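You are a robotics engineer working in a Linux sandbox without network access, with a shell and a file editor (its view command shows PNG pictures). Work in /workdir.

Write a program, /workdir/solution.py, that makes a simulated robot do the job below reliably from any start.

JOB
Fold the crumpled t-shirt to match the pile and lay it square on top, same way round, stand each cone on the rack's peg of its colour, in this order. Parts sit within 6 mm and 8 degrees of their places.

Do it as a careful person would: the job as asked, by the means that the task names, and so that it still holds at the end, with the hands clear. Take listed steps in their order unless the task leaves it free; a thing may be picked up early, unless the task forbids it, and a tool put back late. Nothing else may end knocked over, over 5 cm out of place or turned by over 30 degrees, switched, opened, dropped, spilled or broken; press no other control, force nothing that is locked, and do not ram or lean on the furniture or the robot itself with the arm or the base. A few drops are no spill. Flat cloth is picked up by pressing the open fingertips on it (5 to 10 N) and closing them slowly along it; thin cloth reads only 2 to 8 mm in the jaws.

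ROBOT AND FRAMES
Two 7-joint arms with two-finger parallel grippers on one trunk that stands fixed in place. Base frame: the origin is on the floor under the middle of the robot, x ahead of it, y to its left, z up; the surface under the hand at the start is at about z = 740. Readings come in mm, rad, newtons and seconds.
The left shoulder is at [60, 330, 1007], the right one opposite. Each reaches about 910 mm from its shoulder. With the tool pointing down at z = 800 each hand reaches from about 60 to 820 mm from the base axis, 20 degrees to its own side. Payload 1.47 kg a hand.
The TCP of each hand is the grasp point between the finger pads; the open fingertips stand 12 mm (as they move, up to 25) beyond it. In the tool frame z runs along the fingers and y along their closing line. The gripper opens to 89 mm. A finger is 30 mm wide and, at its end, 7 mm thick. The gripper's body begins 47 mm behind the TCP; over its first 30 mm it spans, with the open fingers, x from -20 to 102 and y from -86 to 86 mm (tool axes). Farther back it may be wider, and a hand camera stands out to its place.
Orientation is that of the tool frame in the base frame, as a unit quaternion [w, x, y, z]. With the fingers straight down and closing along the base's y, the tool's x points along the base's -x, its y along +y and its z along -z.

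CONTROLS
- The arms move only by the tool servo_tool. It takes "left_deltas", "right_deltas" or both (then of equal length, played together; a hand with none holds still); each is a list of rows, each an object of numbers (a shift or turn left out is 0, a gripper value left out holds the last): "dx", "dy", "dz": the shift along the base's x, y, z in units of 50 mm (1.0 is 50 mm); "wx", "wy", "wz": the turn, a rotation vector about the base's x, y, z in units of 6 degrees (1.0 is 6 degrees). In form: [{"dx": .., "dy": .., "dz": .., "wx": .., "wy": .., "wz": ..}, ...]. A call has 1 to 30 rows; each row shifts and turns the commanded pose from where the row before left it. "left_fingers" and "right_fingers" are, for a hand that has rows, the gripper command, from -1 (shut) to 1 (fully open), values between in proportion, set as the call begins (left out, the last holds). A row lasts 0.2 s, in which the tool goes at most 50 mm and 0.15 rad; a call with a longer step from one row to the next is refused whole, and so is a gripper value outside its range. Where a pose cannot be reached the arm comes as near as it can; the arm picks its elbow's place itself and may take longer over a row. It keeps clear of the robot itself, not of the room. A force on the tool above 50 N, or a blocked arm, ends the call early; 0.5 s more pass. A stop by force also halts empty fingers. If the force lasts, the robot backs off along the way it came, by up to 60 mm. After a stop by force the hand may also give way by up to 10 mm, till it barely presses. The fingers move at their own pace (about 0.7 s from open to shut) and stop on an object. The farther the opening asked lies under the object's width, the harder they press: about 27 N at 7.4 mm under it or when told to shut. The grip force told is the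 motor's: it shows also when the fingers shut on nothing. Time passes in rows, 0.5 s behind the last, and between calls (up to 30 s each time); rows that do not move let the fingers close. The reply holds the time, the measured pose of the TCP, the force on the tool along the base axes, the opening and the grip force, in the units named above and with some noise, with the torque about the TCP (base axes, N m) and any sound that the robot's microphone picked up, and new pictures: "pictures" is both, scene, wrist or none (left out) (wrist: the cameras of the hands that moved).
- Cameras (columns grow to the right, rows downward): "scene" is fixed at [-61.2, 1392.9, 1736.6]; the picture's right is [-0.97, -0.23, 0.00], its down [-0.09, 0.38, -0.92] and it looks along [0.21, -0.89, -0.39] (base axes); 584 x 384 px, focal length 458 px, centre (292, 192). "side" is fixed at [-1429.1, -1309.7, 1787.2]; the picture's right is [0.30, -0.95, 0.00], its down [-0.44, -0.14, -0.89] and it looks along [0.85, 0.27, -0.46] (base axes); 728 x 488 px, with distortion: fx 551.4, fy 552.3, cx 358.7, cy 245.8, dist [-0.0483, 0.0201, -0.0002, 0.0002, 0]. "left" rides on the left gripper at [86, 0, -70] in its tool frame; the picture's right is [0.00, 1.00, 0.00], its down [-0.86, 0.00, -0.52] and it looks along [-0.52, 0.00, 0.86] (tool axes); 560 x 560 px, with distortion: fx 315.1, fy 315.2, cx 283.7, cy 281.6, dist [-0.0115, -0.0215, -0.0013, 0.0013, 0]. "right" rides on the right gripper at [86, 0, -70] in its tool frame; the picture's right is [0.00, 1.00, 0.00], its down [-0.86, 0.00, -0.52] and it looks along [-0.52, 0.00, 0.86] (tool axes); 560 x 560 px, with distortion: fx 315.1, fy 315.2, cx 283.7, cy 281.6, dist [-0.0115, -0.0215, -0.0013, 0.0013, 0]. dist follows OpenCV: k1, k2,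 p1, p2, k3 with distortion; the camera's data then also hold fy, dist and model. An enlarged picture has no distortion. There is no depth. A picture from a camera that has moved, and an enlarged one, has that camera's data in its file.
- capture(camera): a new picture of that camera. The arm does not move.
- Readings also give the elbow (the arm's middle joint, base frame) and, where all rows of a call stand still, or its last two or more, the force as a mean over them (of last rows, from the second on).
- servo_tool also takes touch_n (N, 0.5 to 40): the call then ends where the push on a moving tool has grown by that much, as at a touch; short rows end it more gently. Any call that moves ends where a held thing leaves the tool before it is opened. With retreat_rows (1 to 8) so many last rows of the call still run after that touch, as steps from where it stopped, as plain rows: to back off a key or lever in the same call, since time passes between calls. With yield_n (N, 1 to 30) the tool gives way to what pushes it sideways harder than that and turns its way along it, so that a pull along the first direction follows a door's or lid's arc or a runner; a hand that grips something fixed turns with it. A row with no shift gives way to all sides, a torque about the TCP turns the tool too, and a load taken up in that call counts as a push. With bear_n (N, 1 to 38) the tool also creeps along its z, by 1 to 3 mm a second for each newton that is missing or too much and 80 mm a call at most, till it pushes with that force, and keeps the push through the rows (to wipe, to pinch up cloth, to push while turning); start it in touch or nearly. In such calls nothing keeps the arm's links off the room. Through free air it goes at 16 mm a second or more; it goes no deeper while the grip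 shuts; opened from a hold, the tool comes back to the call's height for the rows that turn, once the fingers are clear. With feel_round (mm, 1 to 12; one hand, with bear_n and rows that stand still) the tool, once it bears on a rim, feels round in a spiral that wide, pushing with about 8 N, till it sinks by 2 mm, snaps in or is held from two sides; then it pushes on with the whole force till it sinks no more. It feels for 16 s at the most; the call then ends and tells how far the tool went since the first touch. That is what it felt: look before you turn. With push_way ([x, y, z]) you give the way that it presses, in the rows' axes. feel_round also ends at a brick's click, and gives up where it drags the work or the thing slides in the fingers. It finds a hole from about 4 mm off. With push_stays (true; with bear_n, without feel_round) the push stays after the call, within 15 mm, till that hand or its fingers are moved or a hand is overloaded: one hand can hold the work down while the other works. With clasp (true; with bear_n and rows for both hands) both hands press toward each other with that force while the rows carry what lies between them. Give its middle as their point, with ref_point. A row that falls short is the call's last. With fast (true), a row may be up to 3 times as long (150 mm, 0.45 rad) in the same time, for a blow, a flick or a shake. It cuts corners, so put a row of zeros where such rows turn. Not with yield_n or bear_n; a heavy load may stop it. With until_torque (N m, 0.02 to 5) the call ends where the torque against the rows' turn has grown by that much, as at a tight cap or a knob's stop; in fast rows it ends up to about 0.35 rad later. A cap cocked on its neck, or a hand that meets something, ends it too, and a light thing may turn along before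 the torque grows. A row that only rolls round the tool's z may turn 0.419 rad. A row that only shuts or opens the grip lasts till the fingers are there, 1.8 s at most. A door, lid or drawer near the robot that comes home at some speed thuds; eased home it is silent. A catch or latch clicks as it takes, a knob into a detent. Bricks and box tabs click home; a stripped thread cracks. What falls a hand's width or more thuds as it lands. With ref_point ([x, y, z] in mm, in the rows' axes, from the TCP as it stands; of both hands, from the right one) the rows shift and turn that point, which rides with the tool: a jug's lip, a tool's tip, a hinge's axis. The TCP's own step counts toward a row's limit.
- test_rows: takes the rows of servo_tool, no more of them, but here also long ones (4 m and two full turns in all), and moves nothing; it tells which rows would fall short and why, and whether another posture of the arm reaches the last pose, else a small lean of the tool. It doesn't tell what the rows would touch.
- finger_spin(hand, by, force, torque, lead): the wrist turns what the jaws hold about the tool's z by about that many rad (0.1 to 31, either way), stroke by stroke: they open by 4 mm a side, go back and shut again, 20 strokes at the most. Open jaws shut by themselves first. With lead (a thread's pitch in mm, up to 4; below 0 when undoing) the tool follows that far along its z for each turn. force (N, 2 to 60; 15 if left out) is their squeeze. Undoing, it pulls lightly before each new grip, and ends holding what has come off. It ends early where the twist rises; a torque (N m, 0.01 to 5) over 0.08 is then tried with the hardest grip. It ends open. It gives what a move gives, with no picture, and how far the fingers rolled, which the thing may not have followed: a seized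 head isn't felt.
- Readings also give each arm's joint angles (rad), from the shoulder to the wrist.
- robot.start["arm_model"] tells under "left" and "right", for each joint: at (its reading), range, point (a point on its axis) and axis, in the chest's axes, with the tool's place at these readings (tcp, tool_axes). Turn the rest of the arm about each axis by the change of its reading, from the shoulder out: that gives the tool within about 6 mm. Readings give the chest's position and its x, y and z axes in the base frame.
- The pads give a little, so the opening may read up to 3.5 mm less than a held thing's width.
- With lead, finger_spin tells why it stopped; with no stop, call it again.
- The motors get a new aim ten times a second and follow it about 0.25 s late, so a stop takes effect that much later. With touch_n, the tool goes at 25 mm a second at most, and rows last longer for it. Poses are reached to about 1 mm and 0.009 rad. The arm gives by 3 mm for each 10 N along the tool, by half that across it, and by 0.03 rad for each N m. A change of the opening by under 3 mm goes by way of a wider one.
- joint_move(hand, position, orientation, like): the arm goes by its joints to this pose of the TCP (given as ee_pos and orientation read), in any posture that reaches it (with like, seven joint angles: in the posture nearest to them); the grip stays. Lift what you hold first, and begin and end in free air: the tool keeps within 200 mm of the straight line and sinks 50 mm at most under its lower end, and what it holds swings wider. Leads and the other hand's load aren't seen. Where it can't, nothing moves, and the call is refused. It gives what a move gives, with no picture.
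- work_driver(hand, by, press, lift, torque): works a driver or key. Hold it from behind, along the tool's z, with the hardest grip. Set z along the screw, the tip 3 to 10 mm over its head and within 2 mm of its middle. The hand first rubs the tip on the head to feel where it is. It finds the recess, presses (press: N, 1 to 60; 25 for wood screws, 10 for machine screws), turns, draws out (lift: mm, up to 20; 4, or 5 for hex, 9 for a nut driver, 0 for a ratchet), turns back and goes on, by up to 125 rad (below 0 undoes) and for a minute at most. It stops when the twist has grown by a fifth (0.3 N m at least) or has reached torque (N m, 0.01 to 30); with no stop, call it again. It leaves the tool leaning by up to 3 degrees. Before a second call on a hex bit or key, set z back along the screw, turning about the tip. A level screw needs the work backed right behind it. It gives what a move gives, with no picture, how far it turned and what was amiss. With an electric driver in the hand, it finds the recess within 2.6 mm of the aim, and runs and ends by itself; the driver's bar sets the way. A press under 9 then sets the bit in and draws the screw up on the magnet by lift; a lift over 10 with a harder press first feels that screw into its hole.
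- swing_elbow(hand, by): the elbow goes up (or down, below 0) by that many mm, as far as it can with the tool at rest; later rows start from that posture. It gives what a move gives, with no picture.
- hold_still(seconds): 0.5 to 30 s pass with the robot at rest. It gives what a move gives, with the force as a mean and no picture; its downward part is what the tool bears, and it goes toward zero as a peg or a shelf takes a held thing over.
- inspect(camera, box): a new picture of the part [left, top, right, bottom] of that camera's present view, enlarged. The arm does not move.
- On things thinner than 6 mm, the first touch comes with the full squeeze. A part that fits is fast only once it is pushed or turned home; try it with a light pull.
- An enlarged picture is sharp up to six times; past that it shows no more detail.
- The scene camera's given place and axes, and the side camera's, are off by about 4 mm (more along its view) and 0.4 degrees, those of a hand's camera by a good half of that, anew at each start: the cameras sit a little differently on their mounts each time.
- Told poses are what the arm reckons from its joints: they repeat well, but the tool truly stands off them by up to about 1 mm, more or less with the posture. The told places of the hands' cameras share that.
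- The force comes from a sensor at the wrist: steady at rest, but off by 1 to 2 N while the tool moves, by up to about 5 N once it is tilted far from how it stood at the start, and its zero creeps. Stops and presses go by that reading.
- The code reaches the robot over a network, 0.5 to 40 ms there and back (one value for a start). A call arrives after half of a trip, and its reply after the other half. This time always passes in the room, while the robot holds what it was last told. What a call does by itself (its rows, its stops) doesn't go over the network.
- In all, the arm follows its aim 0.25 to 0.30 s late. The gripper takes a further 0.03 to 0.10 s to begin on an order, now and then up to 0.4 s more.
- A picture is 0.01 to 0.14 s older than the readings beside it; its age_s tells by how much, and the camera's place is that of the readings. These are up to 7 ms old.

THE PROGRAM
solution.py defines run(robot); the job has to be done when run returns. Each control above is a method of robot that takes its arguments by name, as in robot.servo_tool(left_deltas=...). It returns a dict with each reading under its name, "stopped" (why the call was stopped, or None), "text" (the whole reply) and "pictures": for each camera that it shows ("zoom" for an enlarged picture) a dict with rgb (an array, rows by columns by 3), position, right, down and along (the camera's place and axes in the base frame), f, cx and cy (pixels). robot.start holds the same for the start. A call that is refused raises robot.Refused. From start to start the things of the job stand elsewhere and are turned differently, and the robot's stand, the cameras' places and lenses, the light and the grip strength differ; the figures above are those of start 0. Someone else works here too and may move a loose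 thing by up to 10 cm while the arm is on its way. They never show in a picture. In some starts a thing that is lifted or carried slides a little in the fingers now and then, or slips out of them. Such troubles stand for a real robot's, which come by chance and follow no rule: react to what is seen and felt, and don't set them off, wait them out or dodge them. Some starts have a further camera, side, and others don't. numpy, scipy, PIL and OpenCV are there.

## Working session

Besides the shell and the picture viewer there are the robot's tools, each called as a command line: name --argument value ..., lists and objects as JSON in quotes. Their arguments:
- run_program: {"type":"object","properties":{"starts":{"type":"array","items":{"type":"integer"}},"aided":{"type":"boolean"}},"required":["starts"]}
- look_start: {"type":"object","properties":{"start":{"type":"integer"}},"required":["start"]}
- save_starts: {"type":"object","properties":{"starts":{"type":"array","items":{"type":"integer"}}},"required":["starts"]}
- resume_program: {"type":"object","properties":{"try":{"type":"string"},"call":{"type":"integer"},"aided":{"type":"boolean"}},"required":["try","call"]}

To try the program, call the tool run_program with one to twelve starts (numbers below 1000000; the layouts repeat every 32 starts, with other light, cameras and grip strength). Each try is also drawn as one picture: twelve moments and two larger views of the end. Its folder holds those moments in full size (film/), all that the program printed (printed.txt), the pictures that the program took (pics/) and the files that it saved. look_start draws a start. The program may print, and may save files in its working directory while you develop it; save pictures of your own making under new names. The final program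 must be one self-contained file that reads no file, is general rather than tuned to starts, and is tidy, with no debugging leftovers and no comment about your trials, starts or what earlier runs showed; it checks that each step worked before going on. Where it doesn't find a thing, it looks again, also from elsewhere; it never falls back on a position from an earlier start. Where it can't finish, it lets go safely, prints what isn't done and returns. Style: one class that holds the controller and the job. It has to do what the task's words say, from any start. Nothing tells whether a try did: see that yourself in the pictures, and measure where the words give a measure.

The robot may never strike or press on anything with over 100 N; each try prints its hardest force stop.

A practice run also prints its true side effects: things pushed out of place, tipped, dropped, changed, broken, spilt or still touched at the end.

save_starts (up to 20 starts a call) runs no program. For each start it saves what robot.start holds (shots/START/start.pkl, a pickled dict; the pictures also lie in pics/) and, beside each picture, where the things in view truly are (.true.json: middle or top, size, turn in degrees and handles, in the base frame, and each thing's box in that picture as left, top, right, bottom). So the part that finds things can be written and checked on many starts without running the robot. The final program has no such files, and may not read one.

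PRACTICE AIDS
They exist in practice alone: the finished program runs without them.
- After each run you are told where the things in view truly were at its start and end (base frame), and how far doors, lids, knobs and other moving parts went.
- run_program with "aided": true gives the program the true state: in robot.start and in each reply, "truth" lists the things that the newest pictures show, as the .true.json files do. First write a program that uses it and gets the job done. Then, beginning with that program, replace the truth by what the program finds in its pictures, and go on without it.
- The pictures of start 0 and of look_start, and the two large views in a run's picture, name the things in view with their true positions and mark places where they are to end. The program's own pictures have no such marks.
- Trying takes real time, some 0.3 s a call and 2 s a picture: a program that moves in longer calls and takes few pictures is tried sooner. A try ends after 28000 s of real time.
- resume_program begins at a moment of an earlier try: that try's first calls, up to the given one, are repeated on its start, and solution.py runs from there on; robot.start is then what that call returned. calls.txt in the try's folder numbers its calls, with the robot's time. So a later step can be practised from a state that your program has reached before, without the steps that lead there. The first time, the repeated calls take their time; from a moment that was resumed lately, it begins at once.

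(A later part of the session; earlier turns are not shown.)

```bash
cd /workdir; mkdir -p dev; cat > dev/mont.py <<'E'
import pickle,numpy as np,cv2,sys
for cam in ['scene','left','right']:
  for part in range(2):
    ims=[]
    for s in range(part*16,part*16+16):
        d=pickle.load(open(f'shots/{s}/start.pkl','rb'))
        im=d['pictures'][cam]['rgb'][...,::-1].copy()
        if cam!='scene': im=cv2.resize(im,(450,450),interpolation=cv2.INTER_AREA)
        else: im=cv2.resize(im,(487,320),interpolation=cv2.INTER_AREA)
        cv2.putText(im,str(s),(5,25),0,0.9,(0,255,255),2)
        ims.append(im)
    cv2.imwrite(f'dev/m_{cam}{part}.jpg',np.vstack([np.hstack(ims[i*4:i*4+4]) for i in range(4)]))
E
python3 dev/mont.py; python3 - <<'E'
import json,glob
for s in range(32):
    th={}
    for f in glob.glob(f'shots/{s}/pics/*.true.json'):
        for t in json.load(open(f))['things']:
            th[(t['name'],tuple(t['centre']))]=t
    print('---',s,[f.split('_')[-1][:-10] for f in glob.glob(f'shots/{s}/pics/*.true.json')])
    for k,t in sorted(th.items()):
        if 'cone' in k[0]: continue
        print('  ',t['name'],t['centre'],t.get('size'),t.get('yaw'),t.get('top_z',''),t.get('lies_open',''))
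    print('   cones',[(t['centre'],t['size'][0],t['size'][2],t['tilt']) for k,t in th.items() if 'cone' in k[0]])
E
```

```text
--- 0 ['side', 'scene', 'right', 'left']
   folded teal t-shirt [410.0, 373.0, 798.0] [189.0, 229.0, 21.0] -91.0  
   folded teal t-shirt [414.0, 366.0, 777.0] [189.0, 229.0, 21.0] -90.0  
   folded teal t-shirt [415.0, 374.0, 756.0] [189.0, 229.0, 21.0] -93.0  
   peg rack [604.0, -311.0, 768.0] [205.0, 125.0, 56.0] -151.0  
   t-shirt board [414.0, 372.0, 743.0] [220.0, 260.0, 6.0] -92.0  
   teal t-shirt [755.0, 465.0, 772.0] None None 851.0 0.21
   thread board [368.0, -372.0, 743.0] [205.0, 125.0, 6.0] -83.0  
   cones [([505.0, -545.0, 782.0], 42.0, 85.0, 0), ([346.0, -458.0, 788.0], 41.0, 85.0, 0), ([376.0, -222.0, 782.0], 39.0, 85.0, 0), ([310.0, -146.0, 782.0], 38.0, 85.0, 0), ([306.0, -356.0, 788.0], 36.0, 85.0, 0)]
--- 1 ['side', 'scene', 'right', 'left']
   folded teal t-shirt [360.0, 468.0, 798.0] [189.0, 229.0, 21.0] -85.0  
   folded teal t-shirt [364.0, 469.0, 756.0] [189.0, 229.0, 21.0] -86.0  
   folded teal t-shirt [366.0, 467.0, 777.0] [189.0, 229.0, 21.0] -84.0  
   peg rack [551.0, -276.0, 768.0] [205.0, 125.0, 56.0] -137.0  
   t-shirt board [364.0, 468.0, 743.0] [220.0, 260.0, 6.0] -85.0  
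   teal t-shirt [686.0, 506.0, 772.0] None None 851.0 0.21
   thread board [317.0, -325.0, 743.0] [205.0, 125.0, 6.0] -90.0  
   cones [([236.0, -291.0, 786.0], 42.0, 85.0, 11), ([270.0, -145.0, 782.0], 41.0, 85.0, 0), ([311.0, -154.0, 756.0], 39.0, 85.0, 94), ([364.0, -531.0, 782.0], 38.0, 85.0, 0), ([279.0, -499.0, 755.0], 36.0, 85.0, 94)]
--- 2 ['side', 'scene', 'right', 'left']
   folded teal t-shirt [428.0, 299.0, 798.0] [189.0, 229.0, 21.0] -93.0  
   folded teal t-shirt [431.0, 290.0, 777.0] [189.0, 229.0, 21.0] -92.0  
   folded teal t-shirt [432.0, 299.0, 756.0] [189.0, 229.0, 21.0] -94.0  
   peg rack [626.0, -434.0, 768.0] [205.0, 125.0, 56.0] 99.0  
   t-shirt board [432.0, 297.0, 743.0] [220.0, 260.0, 6.0] -93.0  
   teal t-shirt [720.0, 318.0, 772.0] None None 851.0 0.21
   thread board [367.0, -475.0, 743.0] [205.0, 125.0, 6.0] -90.0  
   cones [([393.0, -318.0, 782.0], 42.0, 85.0, 0), ([270.0, -353.0, 782.0], 41.0, 85.0, 0), ([404.0, -633.0, 782.0], 39.0, 85.0, 0), ([473.0, -441.0, 782.0], 38.0, 85.0, 0), ([493.0, -349.0, 782.0], 36.0, 85.0, 0)]
--- 3 ['side', 'scene', 'right', 'left']
   folded teal t-shirt [473.0, 330.0, 798.0] [189.0, 229.0, 21.0] -93.0  
   folded teal t-shirt [476.0, 321.0, 777.0] [189.0, 229.0, 21.0] -92.0  
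   folded teal t-shirt [478.0, 330.0, 756.0] [189.0, 229.0, 21.0] -95.0  
   peg rack [618.0, -419.0, 768.0] [205.0, 125.0, 56.0] 56.0  
   t-shirt board [477.0, 328.0, 743.0] [220.0, 260.0, 6.0] -94.0  
   teal t-shirt [767.0, 377.0, 772.0] None None 851.0 0.21
   thread board [417.0, -425.0, 743.0] [205.0, 125.0, 6.0] -90.0  
   cones [([434.0, -639.0, 782.0], 42.0, 85.0, 0), ([356.0, -228.0, 782.0], 41.0, 85.0, 0), ([308.0, -400.0, 782.0], 39.0, 85.0, 0), ([417.0, -413.0, 788.0], 38.0, 85.0, 0), ([520.0, -639.0, 782.0], 36.0, 85.0, 0)]
--- 4 ['side', 'scene', 'right', 'left']
   folded teal t-shirt [421.0, 113.0, 798.0] [189.0, 229.0, 21.0] -84.0  
   folded teal t-shirt [425.0, 114.0, 756.0] [189.0, 229.0, 21.0] -85.0  
   folded teal t-shirt [427.0, 112.0, 777.0] [189.0, 229.0, 21.0] -83.0  
   peg rack [580.0, -593.0, 768.0] [205.0, 125.0, 56.0] -171.0  
   t-shirt board [425.0, 113.0, 743.0] [220.0, 260.0, 6.0] -84.0  
   teal t-shirt [712.0, 161.0, 772.0] None None 851.0 0.21
   thread board [378.0, -679.0, 743.0] [205.0, 125.0, 6.0] -95.0  
   cones [([502.0, -792.0, 782.0], 42.0, 85.0, 0), ([338.0, -487.0, 782.0], 41.0, 85.0, 0), ([397.0, -636.0, 788.0], 39.0, 85.0, 0), ([366.0, -846.0, 782.0], 38.0, 85.0, 0), ([430.0, -732.0, 788.0], 36.0, 85.0, 0)]
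--- 5 ['side', 'scene', 'right', 'left']
   folded teal t-shirt [481.0, 430.0, 798.0] [189.0, 229.0, 21.0] -87.0  
   folded teal t-shirt [485.0, 431.0, 756.0] [189.0, 229.0, 21.0] -88.0  
   folded teal t-shirt [487.0, 426.0, 777.0] [189.0, 229.0, 21.0] -86.0  
   peg rack [648.0, -407.0, 768.0] [205.0, 125.0, 56.0] -60.0  
   t-shirt board [485.0, 429.0, 743.0] [220.0, 260.0, 6.0] -87.0  
   teal t-shirt [800.0, 443.0, 772.0] None None 851.0 0.2
   thread board [417.0, -375.0, 743.0] [205.0, 125.0, 6.0] -90.0  
   cones [([333.0, -414.0, 785.0], 42.0, 85.0, 10), ([376.0, -494.0, 786.0], 41.0, 85.0, 13), ([492.0, -535.0, 782.0], 39.0, 85.0, 0), ([427.0, -226.0, 782.0], 38.0, 85.0, 0), ([478.0, -426.0, 788.0], 36.0, 85.0, 0)]
--- 6 ['side', 'scene', 'right', 'left']
   folded teal t-shirt [469.0, 159.0, 798.0] [189.0, 229.0, 21.0] -97.0  
   folded teal t-shirt [471.0, 147.0, 777.0] [189.0, 229.0, 21.0] -95.0  
   folded teal t-shirt [473.0, 158.0, 756.0] [189.0, 229.0, 21.0] -98.0  
   peg rack [674.0, -616.0, 768.0] [205.0, 125.0, 56.0] 49.0  
   t-shirt board [473.0, 157.0, 743.0] [220.0, 260.0, 6.0] -97.0  
   teal t-shirt [745.0, 177.0, 772.0] None None 851.0 0.21
   thread board [424.0, -622.0, 743.0] [205.0, 125.0, 6.0] -93.0  
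   cones [([380.0, -427.0, 782.0], 42.0, 85.0, 0), ([341.0, -743.0, 782.0], 41.0, 85.0, 0), ([449.0, -793.0, 782.0], 39.0, 85.0, 0), ([471.0, -710.0, 788.0], 38.0, 85.0, 0), ([479.0, -527.0, 788.0], 36.0, 85.0, 0)]
--- 7 ['side', 'scene', 'right', 'left']
   folded teal t-shirt [392.0, 326.0, 798.0] [189.0, 229.0, 21.0] -92.0  
   folded teal t-shirt [396.0, 319.0, 777.0] [189.0, 229.0, 21.0] -90.0  
   folded teal t-shirt [397.0, 327.0, 756.0] [189.0, 229.0, 21.0] -93.0  
   peg rack [570.0, -395.0, 768.0] [205.0, 125.0, 56.0] -66.0  
   t-shirt board [397.0, 325.0, 743.0] [220.0, 260.0, 6.0] -92.0  
   teal t-shirt [737.0, 425.0, 772.0] None None 851.0 0.2
   thread board [367.0, -425.0, 743.0] [205.0, 125.0, 6.0] -90.0  
   cones [([292.0, -486.0, 787.0], 42.0, 85.0, 16), ([338.0, -597.0, 782.0], 41.0, 85.0, 0), ([403.0, -388.0, 788.0], 39.0, 85.0, 0), ([494.0, -232.0, 782.0], 38.0, 85.0, 0), ([260.0, -322.0, 782.0], 36.0, 85.0, 0)]
--- 8 ['side', 'scene', 'right', 'left']
   folded teal t-shirt [457.0, 350.0, 798.0] [189.0, 229.0, 21.0] -92.0  
   folded teal t-shirt [460.0, 342.0, 777.0] [189.0, 229.0, 21.0] -91.0  
   folded teal t-shirt [461.0, 350.0, 756.0] [189.0, 229.0, 21.0] -94.0  
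   peg rack [670.0, -506.0, 768.0] [205.0, 125.0, 56.0] -32.0  
   t-shirt board [461.0, 349.0, 743.0] [220.0, 260.0, 6.0] -92.0  
   teal t-shirt [753.0, 407.0, 772.0] None None 851.0 0.21
   thread board [417.0, -425.0, 743.0] [205.0, 125.0, 6.0] -90.0  
   cones [([465.0, -563.0, 782.0], 42.0, 85.0, 0), ([392.0, -324.0, 788.0], 41.0, 85.0, 0), ([438.0, -638.0, 782.0], 39.0, 85.0, 0), ([527.0, -347.0, 782.0], 38.0, 85.0, 0), ([369.0, -388.0, 788.0], 36.0, 85.0, 0)]
--- 9 ['side', 'scene', 'right', 'left']
   folded teal t-shirt [369.0, 164.0, 798.0] [189.0, 229.0, 21.0] -85.0  
   folded teal t-shirt [374.0, 165.0, 756.0] [189.0, 229.0, 21.0] -86.0  
   folded teal t-shirt [376.0, 162.0, 777.0] [189.0, 229.0, 21.0] -84.0  
   peg rack [543.0, -518.0, 768.0] [205.0, 125.0, 56.0] -130.0  
   t-shirt board [374.0, 163.0, 743.0] [220.0, 260.0, 6.0] -85.0  
   teal t-shirt [648.0, 185.0, 772.0] None None 851.0 0.2
   thread board [317.0, -625.0, 743.0] [205.0, 125.0, 6.0] -90.0  
   cones [([300.0, -502.0, 785.0], 42.0, 85.0, 10), ([387.0, -506.0, 786.0], 41.0, 85.0, 12), ([436.0, -683.0, 782.0], 39.0, 85.0, 0), ([470.0, -840.0, 782.0], 38.0, 85.0, 0), ([218.0, -605.0, 782.0], 36.0, 85.0, 0)]
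--- 10 ['side', 'scene', 'right', 'left']
   folded teal t-shirt [387.0, 447.0, 798.0] [189.0, 229.0, 21.0] -92.0  
   folded teal t-shirt [391.0, 440.0, 777.0] [189.0, 229.0, 21.0] -91.0  
   folded teal t-shirt [392.0, 448.0, 756.0] [189.0, 229.0, 21.0] -93.0  
   hemmed pair of shorts [582.0, -625.0, 771.0] None None 843.0 0.16
   peg rack [491.0, -312.0, 768.0] [205.0, 125.0, 56.0] -81.0  
   t-shirt board [392.0, 446.0, 743.0] [220.0, 260.0, 6.0] -92.0  
   teal t-shirt [696.0, 523.0, 772.0] None None 851.0 0.21
   thread board [317.0, -325.0, 743.0] [205.0, 125.0, 6.0] -90.0  
   cones [([243.0, -105.0, 782.0], 42.0, 85.0, 0), ([440.0, -499.0, 782.0], 41.0, 85.0, 0), ([370.0, -179.0, 782.0], 39.0, 85.0, 0), ([253.0, -490.0, 782.0], 38.0, 85.0, 0), ([282.0, -358.0, 788.0], 36.0, 85.0, 0)]
--- 11 ['side', 'scene', 'right', 'left']
   folded teal t-shirt [350.0, 471.0, 798.0] [189.0, 229.0, 21.0] -93.0  
   folded teal t-shirt [354.0, 463.0, 777.0] [189.0, 229.0, 21.0] -92.0  
   folded teal t-shirt [355.0, 471.0, 756.0] [189.0, 229.0, 21.0] -94.0  
   peg rack [527.0, -266.0, 768.0] [205.0, 125.0, 56.0] -71.0  
   t-shirt board [355.0, 470.0, 743.0] [220.0, 260.0, 6.0] -93.0  
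   teal t-shirt [663.0, 536.0, 772.0] None None 851.0 0.2
   thread board [317.0, -325.0, 743.0] [205.0, 125.0, 6.0] -90.0  
   cones [([343.0, -164.0, 782.0], 42.0, 85.0, 0), ([306.0, -300.0, 788.0], 41.0, 85.0, 0), ([264.0, -227.0, 788.0], 39.0, 85.0, 0), ([516.0, -479.0, 782.0], 38.0, 85.0, 0), ([442.0, -450.0, 782.0], 36.0, 85.0, 0)]
--- 12 ['side', 'scene', 'right', 'left']
   folded teal t-shirt [430.0, 485.0, 798.0] [189.0, 229.0, 21.0] -94.0  
   folded teal t-shirt [433.0, 476.0, 777.0] [189.0, 229.0, 21.0] -93.0  
   peg rack [589.0, -339.0, 768.0] [205.0, 125.0, 56.0] -1.0  
   teal t-shirt [725.0, 581.0, 772.0] None None 851.0 0.21
   thread board [367.0, -275.0, 743.0] [205.0, 125.0, 6.0] -90.0  
   cones [([261.0, -397.0, 782.0], 42.0, 85.0, 0), ([323.0, -418.0, 782.0], 41.0, 85.0, 0), ([489.0, -499.0, 782.0], 39.0, 85.0, 0), ([406.0, -198.0, 788.0], 38.0, 85.0, 0), ([578.0, -116.0, 782.0], 36.0, 85.0, 0)]
--- 13 ['side', 'scene', 'right', 'left']
   folded teal t-shirt [417.0, 111.0, 798.0] [189.0, 229.0, 21.0] -83.0  
   folded teal t-shirt [422.0, 112.0, 756.0] [189.0, 229.0, 21.0] -84.0  
   folded teal t-shirt [424.0, 110.0, 777.0] [189.0, 229.0, 21.0] -82.0  
   peg rack [598.0, -675.0, 768.0] [205.0, 125.0, 56.0] 176.0  
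   t-shirt board [422.0, 110.0, 743.0] [220.0, 260.0, 6.0] -83.0  
   teal t-shirt [691.0, 151.0, 772.0] None None 851.0 0.21
   thread board [382.0, -656.0, 743.0] [205.0, 125.0, 6.0] -90.0  
   cones [([448.0, -535.0, 786.0], 42.0, 85.0, 11), ([370.0, -838.0, 782.0], 41.0, 85.0, 0), ([349.0, -487.0, 756.0], 39.0, 85.0, 94), ([565.0, -524.0, 782.0], 38.0, 85.0, 0), ([522.0, -853.0, 782.0], 36.0, 85.0, 0)]
--- 14 ['side', 'scene', 'right', 'left']
   folded teal t-shirt [420.0, 408.0, 798.0] [189.0, 229.0, 21.0] -80.0  
   folded teal t-shirt [425.0, 409.0, 756.0] [189.0, 229.0, 21.0] -82.0  
   folded teal t-shirt [427.0, 407.0, 777.0] [189.0, 229.0, 21.0] -79.0  
   peg rack [603.0, -389.0, 768.0] [205.0, 125.0, 56.0] 113.0  
   t-shirt board [425.0, 407.0, 743.0] [220.0, 260.0, 6.0] -80.0  
   teal t-shirt [713.0, 476.0, 772.0] None None 851.0 0.2
   thread board [380.0, -351.0, 743.0] [205.0, 125.0, 6.0] -81.0  
   cones [([303.0, -245.0, 786.0], 42.0, 85.0, 12), ([295.0, -506.0, 782.0], 41.0, 85.0, 0), ([305.0, -402.0, 786.0], 39.0, 85.0, 11), ([410.0, -534.0, 782.0], 38.0, 85.0, 0), ([451.0, -408.0, 788.0], 36.0, 85.0, 0)]
--- 15 ['side', 'scene', 'right', 'left']
   folded teal t-shirt [469.0, 139.0, 798.0] [189.0, 229.0, 21.0] -80.0  
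   folded teal t-shirt [473.0, 140.0, 756.0] [189.0, 229.0, 21.0] -82.0  
   folded teal t-shirt [475.0, 138.0, 777.0] [189.0, 229.0, 21.0] -79.0  
   peg rack [651.0, -491.0, 768.0] [205.0, 125.0, 56.0] -8.0  
   t-shirt board [473.0, 139.0, 743.0] [220.0, 260.0, 6.0] -80.0  
   teal t-shirt [749.0, 195.0, 772.0] None None 851.0 0.2
   thread board [426.0, -602.0, 743.0] [205.0, 125.0, 6.0] -92.0  
   cones [([485.0, -565.0, 788.0], 42.0, 85.0, 0), ([458.0, -481.0, 785.0], 41.0, 85.0, 11), ([400.0, -764.0, 782.0], 39.0, 85.0, 0), ([370.0, -413.0, 782.0], 38.0, 85.0, 0), ([616.0, -736.0, 782.0], 36.0, 85.0, 0)]
--- 16 ['side', 'scene', 'right', 'left']
   folded teal t-shirt [464.0, 365.0, 798.0] [189.0, 229.0, 21.0] -77.0  
   folded teal t-shirt [469.0, 366.0, 756.0] [189.0, 229.0, 21.0] -78.0  
   folded teal t-shirt [471.0, 363.0, 777.0] [189.0, 229.0, 21.0] -76.0  
   peg rack [673.0, -367.0, 768.0] [205.0, 125.0, 56.0] -75.0  
   t-shirt board [469.0, 365.0, 743.0] [220.0, 260.0, 6.0] -77.0  
   teal t-shirt [749.0, 454.0, 772.0] None None 851.0 0.2
   thread board [417.0, -425.0, 743.0] [205.0, 125.0, 6.0] -90.0  
   cones [([347.0, -212.0, 782.0], 42.0, 85.0, 0), ([436.0, -601.0, 782.0], 41.0, 85.0, 0), ([503.0, -275.0, 782.0], 39.0, 85.0, 0), ([412.0, -460.0, 788.0], 38.0, 85.0, 0), ([324.0, -459.0, 782.0], 36.0, 85.0, 0)]
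--- 17 ['side', 'scene', 'right', 'left']
   folded teal t-shirt [453.0, 357.0, 798.0] [189.0, 229.0, 21.0] -90.0  
   folded teal t-shirt [457.0, 357.0, 756.0] [189.0, 229.0, 21.0] -92.0  
   folded teal t-shirt [459.0, 351.0, 777.0] [189.0, 229.0, 21.0] -89.0  
   peg rack [676.0, -446.0, 768.0] [205.0, 125.0, 56.0] 102.0  
   t-shirt board [457.0, 356.0, 743.0] [220.0, 260.0, 6.0] -90.0  
   teal t-shirt [790.0, 410.0, 772.0] None None 851.0 0.2
   thread board [433.0, -438.0, 743.0] [205.0, 125.0, 6.0] -94.0  
   cones [([345.0, -484.0, 782.0], 42.0, 85.0, 0), ([429.0, -502.0, 788.0], 41.0, 85.0, 0), ([547.0, -492.0, 782.0], 39.0, 85.0, 0), ([396.0, -268.0, 756.0], 38.0, 85.0, 94), ([412.0, -598.0, 782.0], 36.0, 85.0, 0)]
--- 18 ['side', 'scene', 'right', 'left']
   folded teal t-shirt [469.0, 447.0, 798.0] [189.0, 229.0, 21.0] -103.0  
   folded teal t-shirt [470.0, 434.0, 777.0] [189.0, 229.0, 21.0] -102.0  
   folded teal t-shirt [473.0, 447.0, 756.0] [189.0, 229.0, 21.0] -104.0  
   peg rack [575.0, -188.0, 768.0] [205.0, 125.0, 56.0] -81.0  
   t-shirt board [472.0, 445.0, 743.0] [220.0, 260.0, 6.0] -103.0  
   teal t-shirt [755.0, 484.0, 772.0] None None 851.0 0.21
   thread board [417.0, -325.0, 743.0] [205.0, 125.0, 6.0] -90.0  
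   cones [([346.0, -217.0, 786.0], 42.0, 85.0, 13), ([618.0, -518.0, 782.0], 41.0, 85.0, 0), ([415.0, -159.0, 757.0], 39.0, 85.0, 94), ([302.0, -315.0, 782.0], 38.0, 85.0, 0), ([529.0, -389.0, 782.0], 36.0, 85.0, 0)]
--- 19 ['side', 'scene', 'right', 'left']
   folded teal t-shirt [368.0, 324.0, 798.0] [189.0, 229.0, 21.0] -84.0  
   folded teal t-shirt [373.0, 325.0, 756.0] [189.0, 229.0, 21.0] -86.0  
   folded teal t-shirt [375.0, 322.0, 777.0] [189.0, 229.0, 21.0] -83.0  
   peg rack [559.0, -484.0, 768.0] [205.0, 125.0, 56.0] -57.0  
   t-shirt board [373.0, 323.0, 743.0] [220.0, 260.0, 6.0] -84.0  
   teal t-shirt [640.0, 377.0, 772.0] None None 851.0 0.2
   thread board [317.0, -425.0, 743.0] [205.0, 125.0, 6.0] -90.0  
   cones [([287.0, -234.0, 782.0], 42.0, 85.0, 0), ([219.0, -429.0, 782.0], 41.0, 85.0, 0), ([279.0, -576.0, 782.0], 39.0, 85.0, 0), ([377.0, -452.0, 788.0], 38.0, 85.0, 0), ([303.0, -299.0, 782.0], 36.0, 85.0, 0)]
--- 20 ['side', 'scene', 'right', 'left']
   elastic spindle [487.0, -890.0, 768.0] [80.0, 90.0, 56.0] -90.0  
   folded teal t-shirt [456.0, 241.0, 798.0] [189.0, 229.0, 21.0] -81.0  
   folded teal t-shirt [461.0, 242.0, 756.0] [189.0, 229.0, 21.0] -82.0  
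   folded teal t-shirt [462.0, 240.0, 777.0] [189.0, 229.0, 21.0] -80.0  
   peg rack [609.0, -540.0, 768.0] [205.0, 125.0, 56.0] -69.0  
   t-shirt board [460.0, 241.0, 743.0] [220.0, 260.0, 6.0] -81.0  
   teal t-shirt [793.0, 303.0, 772.0] None None 851.0 0.2
   thread board [417.0, -525.0, 743.0] [205.0, 125.0, 6.0] -90.0  
   cones [([362.0, -486.0, 788.0], 42.0, 85.0, 0), ([326.0, -570.0, 782.0], 41.0, 85.0, 0), ([458.0, -349.0, 757.0], 39.0, 85.0, 94), ([415.0, -569.0, 788.0], 38.0, 85.0, 0), ([309.0, -368.0, 755.0], 36.0, 85.0, 94)]
--- 21 ['side', 'scene', 'right', 'left']
   folded teal t-shirt [421.0, 486.0, 798.0] [189.0, 229.0, 21.0] -77.0  
   folded teal t-shirt [426.0, 488.0, 756.0] [189.0, 229.0, 21.0] -79.0  
   folded teal t-shirt [428.0, 485.0, 777.0] [189.0, 229.0, 21.0] -76.0  
   peg rack [601.0, -131.0, 768.0] [205.0, 125.0, 56.0] -77.0  
   t-shirt board [426.0, 486.0, 743.0] [220.0, 260.0, 6.0] -77.0  
   teal t-shirt [689.0, 522.0, 772.0] None None 851.0 0.2
   thread board [367.0, -275.0, 743.0] [205.0, 125.0, 6.0] -90.0  
   cones [([546.0, -392.0, 782.0], 42.0, 85.0, 0), ([457.0, -458.0, 782.0], 41.0, 85.0, 0), ([423.0, -124.0, 782.0], 39.0, 85.0, 0), ([410.0, -216.0, 788.0], 38.0, 85.0, 0), ([308.0, -51.0, 782.0], 36.0, 85.0, 0)]
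--- 22 ['side', 'scene', 'right', 'left']
   folded teal t-shirt [417.0, 324.0, 798.0] [189.0, 229.0, 21.0] -104.0  
   folded teal t-shirt [418.0, 311.0, 777.0] [189.0, 229.0, 21.0] -103.0  
   peg rack [616.0, -372.0, 768.0] [205.0, 125.0, 56.0] -124.0  
   teal t-shirt [745.0, 364.0, 772.0] None None 851.0 0.2
   thread board [367.0, -475.0, 743.0] [205.0, 125.0, 6.0] -90.0  
   cones [([372.0, -322.0, 782.0], 42.0, 85.0, 0), ([365.0, -469.0, 788.0], 41.0, 85.0, 0), ([349.0, -401.0, 788.0], 39.0, 85.0, 0), ([273.0, -538.0, 782.0], 38.0, 85.0, 0), ([487.0, -660.0, 782.0], 36.0, 85.0, 0)]
--- 23 ['side', 'scene', 'right', 'left']
   folded teal t-shirt [464.0, 323.0, 798.0] [189.0, 229.0, 21.0] -100.0  
   folded teal t-shirt [466.0, 308.0, 777.0] [189.0, 229.0, 21.0] -99.0  
   folded teal t-shirt [469.0, 322.0, 756.0] [189.0, 229.0, 21.0] -101.0  
   peg rack [645.0, -311.0, 768.0] [205.0, 125.0, 56.0] -78.0  
   t-shirt board [468.0, 321.0, 743.0] [220.0, 260.0, 6.0] -100.0  
   teal t-shirt [772.0, 370.0, 772.0] None None 851.0 0.21
   thread board [417.0, -425.0, 743.0] [205.0, 125.0, 6.0] -90.0  
   cones [([336.0, -484.0, 786.0], 42.0, 85.0, 11), ([498.0, -261.0, 782.0], 41.0, 85.0, 0), ([350.0, -598.0, 782.0], 39.0, 85.0, 0), ([403.0, -494.0, 788.0], 38.0, 85.0, 0), ([477.0, -367.0, 788.0], 36.0, 85.0, 0)]
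--- 24 ['side', 'scene', 'right', 'left']
   elastic spindle [537.0, -890.0, 768.0] [80.0, 90.0, 56.0] -90.0  
   folded teal t-shirt [494.0, 258.0, 798.0] [189.0, 229.0, 21.0] -89.0  
   folded teal t-shirt [499.0, 258.0, 756.0] [189.0, 229.0, 21.0] -90.0  
   folded teal t-shirt [500.0, 253.0, 777.0] [189.0, 229.0, 21.0] -87.0  
   peg rack [721.0, -456.0, 768.0] [205.0, 125.0, 56.0] -33.0  
   t-shirt board [498.0, 256.0, 743.0] [220.0, 260.0, 6.0] -89.0  
   teal t-shirt [825.0, 309.0, 772.0] None None 851.0 0.21
   thread board [467.0, -525.0, 743.0] [205.0, 125.0, 6.0] -90.0  
   cones [([366.0, -528.0, 782.0], 42.0, 85.0, 0), ([490.0, -534.0, 788.0], 41.0, 85.0, 0), ([511.0, -440.0, 788.0], 39.0, 85.0, 0), ([589.0, -719.0, 782.0], 38.0, 85.0, 0), ([446.0, -362.0, 782.0], 36.0, 85.0, 0)]
--- 25 ['side', 'scene', 'right', 'left']
   elastic spindle [437.0, -840.0, 768.0] [80.0, 90.0, 56.0] -90.0  
   folded teal t-shirt [412.0, 290.0, 798.0] [189.0, 229.0, 21.0] -93.0  
   folded teal t-shirt [415.0, 282.0, 777.0] [189.0, 229.0, 21.0] -91.0  
   folded teal t-shirt [416.0, 290.0, 756.0] [189.0, 229.0, 21.0] -94.0  
   peg rack [555.0, -339.0, 768.0] [205.0, 125.0, 56.0] 3.0  
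   t-shirt board [416.0, 289.0, 743.0] [220.0, 260.0, 6.0] -93.0  
   teal t-shirt [759.0, 377.0, 772.0] None None 851.0 0.21
   thread board [367.0, -475.0, 743.0] [205.0, 125.0, 6.0] -90.0  
   cones [([370.0, -597.0, 786.0], 42.0, 85.0, 10), ([282.0, -257.0, 782.0], 41.0, 85.0, 0), ([380.0, -328.0, 782.0], 39.0, 85.0, 0), ([485.0, -655.0, 782.0], 38.0, 85.0, 0), ([553.0, -512.0, 782.0], 36.0, 85.0, 0)]
--- 26 ['side', 'scene', 'right', 'left']
   folded teal t-shirt [452.0, 369.0, 798.0] [189.0, 229.0, 21.0] -84.0  
   folded teal t-shirt [458.0, 368.0, 777.0] [189.0, 229.0, 21.0] -83.0  
   peg rack [639.0, -304.0, 768.0] [205.0, 125.0, 56.0] -65.0  
   teal t-shirt [760.0, 421.0, 772.0] None None 851.0 0.2
   thread board [417.0, -425.0, 743.0] [205.0, 125.0, 6.0] -90.0  
   cones [([385.0, -389.0, 788.0], 42.0, 85.0, 0), ([632.0, -520.0, 782.0], 41.0, 85.0, 0), ([550.0, -429.0, 756.0], 39.0, 85.0, 94), ([397.0, -598.0, 756.0], 38.0, 85.0, 94), ([378.0, -334.0, 788.0], 36.0, 85.0, 0)]
--- 27 ['side', 'scene', 'right', 'left']
   peg rack [609.0, -323.0, 768.0] [205.0, 125.0, 56.0] 168.0  
   teal t-shirt [735.0, 583.0, 772.0] None None 851.0 0.21
   thread board [367.0, -275.0, 743.0] [205.0, 125.0, 6.0] -90.0  
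   cones [([511.0, -144.0, 782.0], 42.0, 85.0, 0), ([477.0, -486.0, 782.0], 41.0, 85.0, 0), ([403.0, -144.0, 782.0], 39.0, 85.0, 0), ([274.0, -309.0, 782.0], 38.0, 85.0, 0), ([350.0, -297.0, 788.0], 36.0, 85.0, 0)]
--- 28 ['side', 'scene', 'right', 'left']
   peg rack [607.0, -251.0, 768.0] [205.0, 125.0, 56.0] -154.0  
   teal t-shirt [706.0, 592.0, 772.0] None None 851.0 0.21
   thread board [373.0, -286.0, 743.0] [205.0, 125.0, 6.0] -93.0  
   cones [([348.0, -216.0, 788.0], 42.0, 85.0, 0), ([262.0, -357.0, 782.0], 41.0, 85.0, 0), ([313.0, -85.0, 782.0], 39.0, 85.0, 0), ([476.0, -449.0, 782.0], 38.0, 85.0, 0), ([493.0, -319.0, 764.0], 36.0, 85.0, 82)]
--- 29 ['side', 'scene', 'right', 'left']
   folded teal t-shirt [515.0, 191.0, 798.0] [189.0, 229.0, 21.0] -81.0  
   folded teal t-shirt [520.0, 192.0, 756.0] [189.0, 229.0, 21.0] -83.0  
   folded teal t-shirt [522.0, 190.0, 777.0] [189.0, 229.0, 21.0] -80.0  
   peg rack [684.0, -598.0, 768.0] [205.0, 125.0, 56.0] -112.0  
   t-shirt board [520.0, 191.0, 743.0] [220.0, 260.0, 6.0] -82.0  
   teal t-shirt [794.0, 260.0, 772.0] None None 851.0 0.2
   thread board [478.0, -567.0, 743.0] [205.0, 125.0, 6.0] -92.0  
   cones [([392.0, -608.0, 785.0], 42.0, 85.0, 10), ([424.0, -747.0, 782.0], 41.0, 85.0, 0), ([513.0, -445.0, 785.0], 39.0, 85.0, 11), ([383.0, -367.0, 782.0], 38.0, 85.0, 0), ([618.0, -759.0, 782.0], 36.0, 85.0, 0)]
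--- 30 ['side', 'scene', 'right', 'left']
   folded teal t-shirt [378.0, 578.0, 798.0] [189.0, 229.0, 21.0] -85.0  
   folded teal t-shirt [383.0, 579.0, 756.0] [189.0, 229.0, 21.0] -86.0  
   folded teal t-shirt [385.0, 576.0, 777.0] [189.0, 229.0, 21.0] -84.0  
   peg rack [554.0, -91.0, 768.0] [205.0, 125.0, 56.0] 67.0  
   teal t-shirt [646.0, 654.0, 772.0] None None 851.0 0.21
   thread board [317.0, -225.0, 743.0] [205.0, 125.0, 6.0] -90.0  
   cones [([284.0, -105.0, 786.0], 42.0, 85.0, 11), ([414.0, -353.0, 782.0], 41.0, 85.0, 0), ([324.0, -382.0, 782.0], 39.0, 85.0, 0), ([284.0, -223.0, 788.0], 38.0, 85.0, 0), ([221.0, -124.0, 782.0], 36.0, 85.0, 0)]
--- 31 ['side', 'scene', 'right', 'left']
   folded teal t-shirt [403.0, 436.0, 798.0] [189.0, 229.0, 21.0] -96.0  
   folded teal t-shirt [406.0, 425.0, 777.0] [189.0, 229.0, 21.0] -95.0  
   peg rack [601.0, -380.0, 768.0] [205.0, 125.0, 56.0] -150.0  
   teal t-shirt [707.0, 526.0, 772.0] None None 851.0 0.21
   thread board [367.0, -325.0, 743.0] [205.0, 125.0, 6.0] -90.0  
   cones [([503.0, -142.0, 782.0], 42.0, 85.0, 0), ([297.0, -490.0, 757.0], 41.0, 85.0, 94), ([365.0, -340.0, 788.0], 39.0, 85.0, 0), ([434.0, -492.0, 782.0], 38.0, 85.0, 0), ([323.0, -135.0, 782.0], 36.0, 85.0, 0)]
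```

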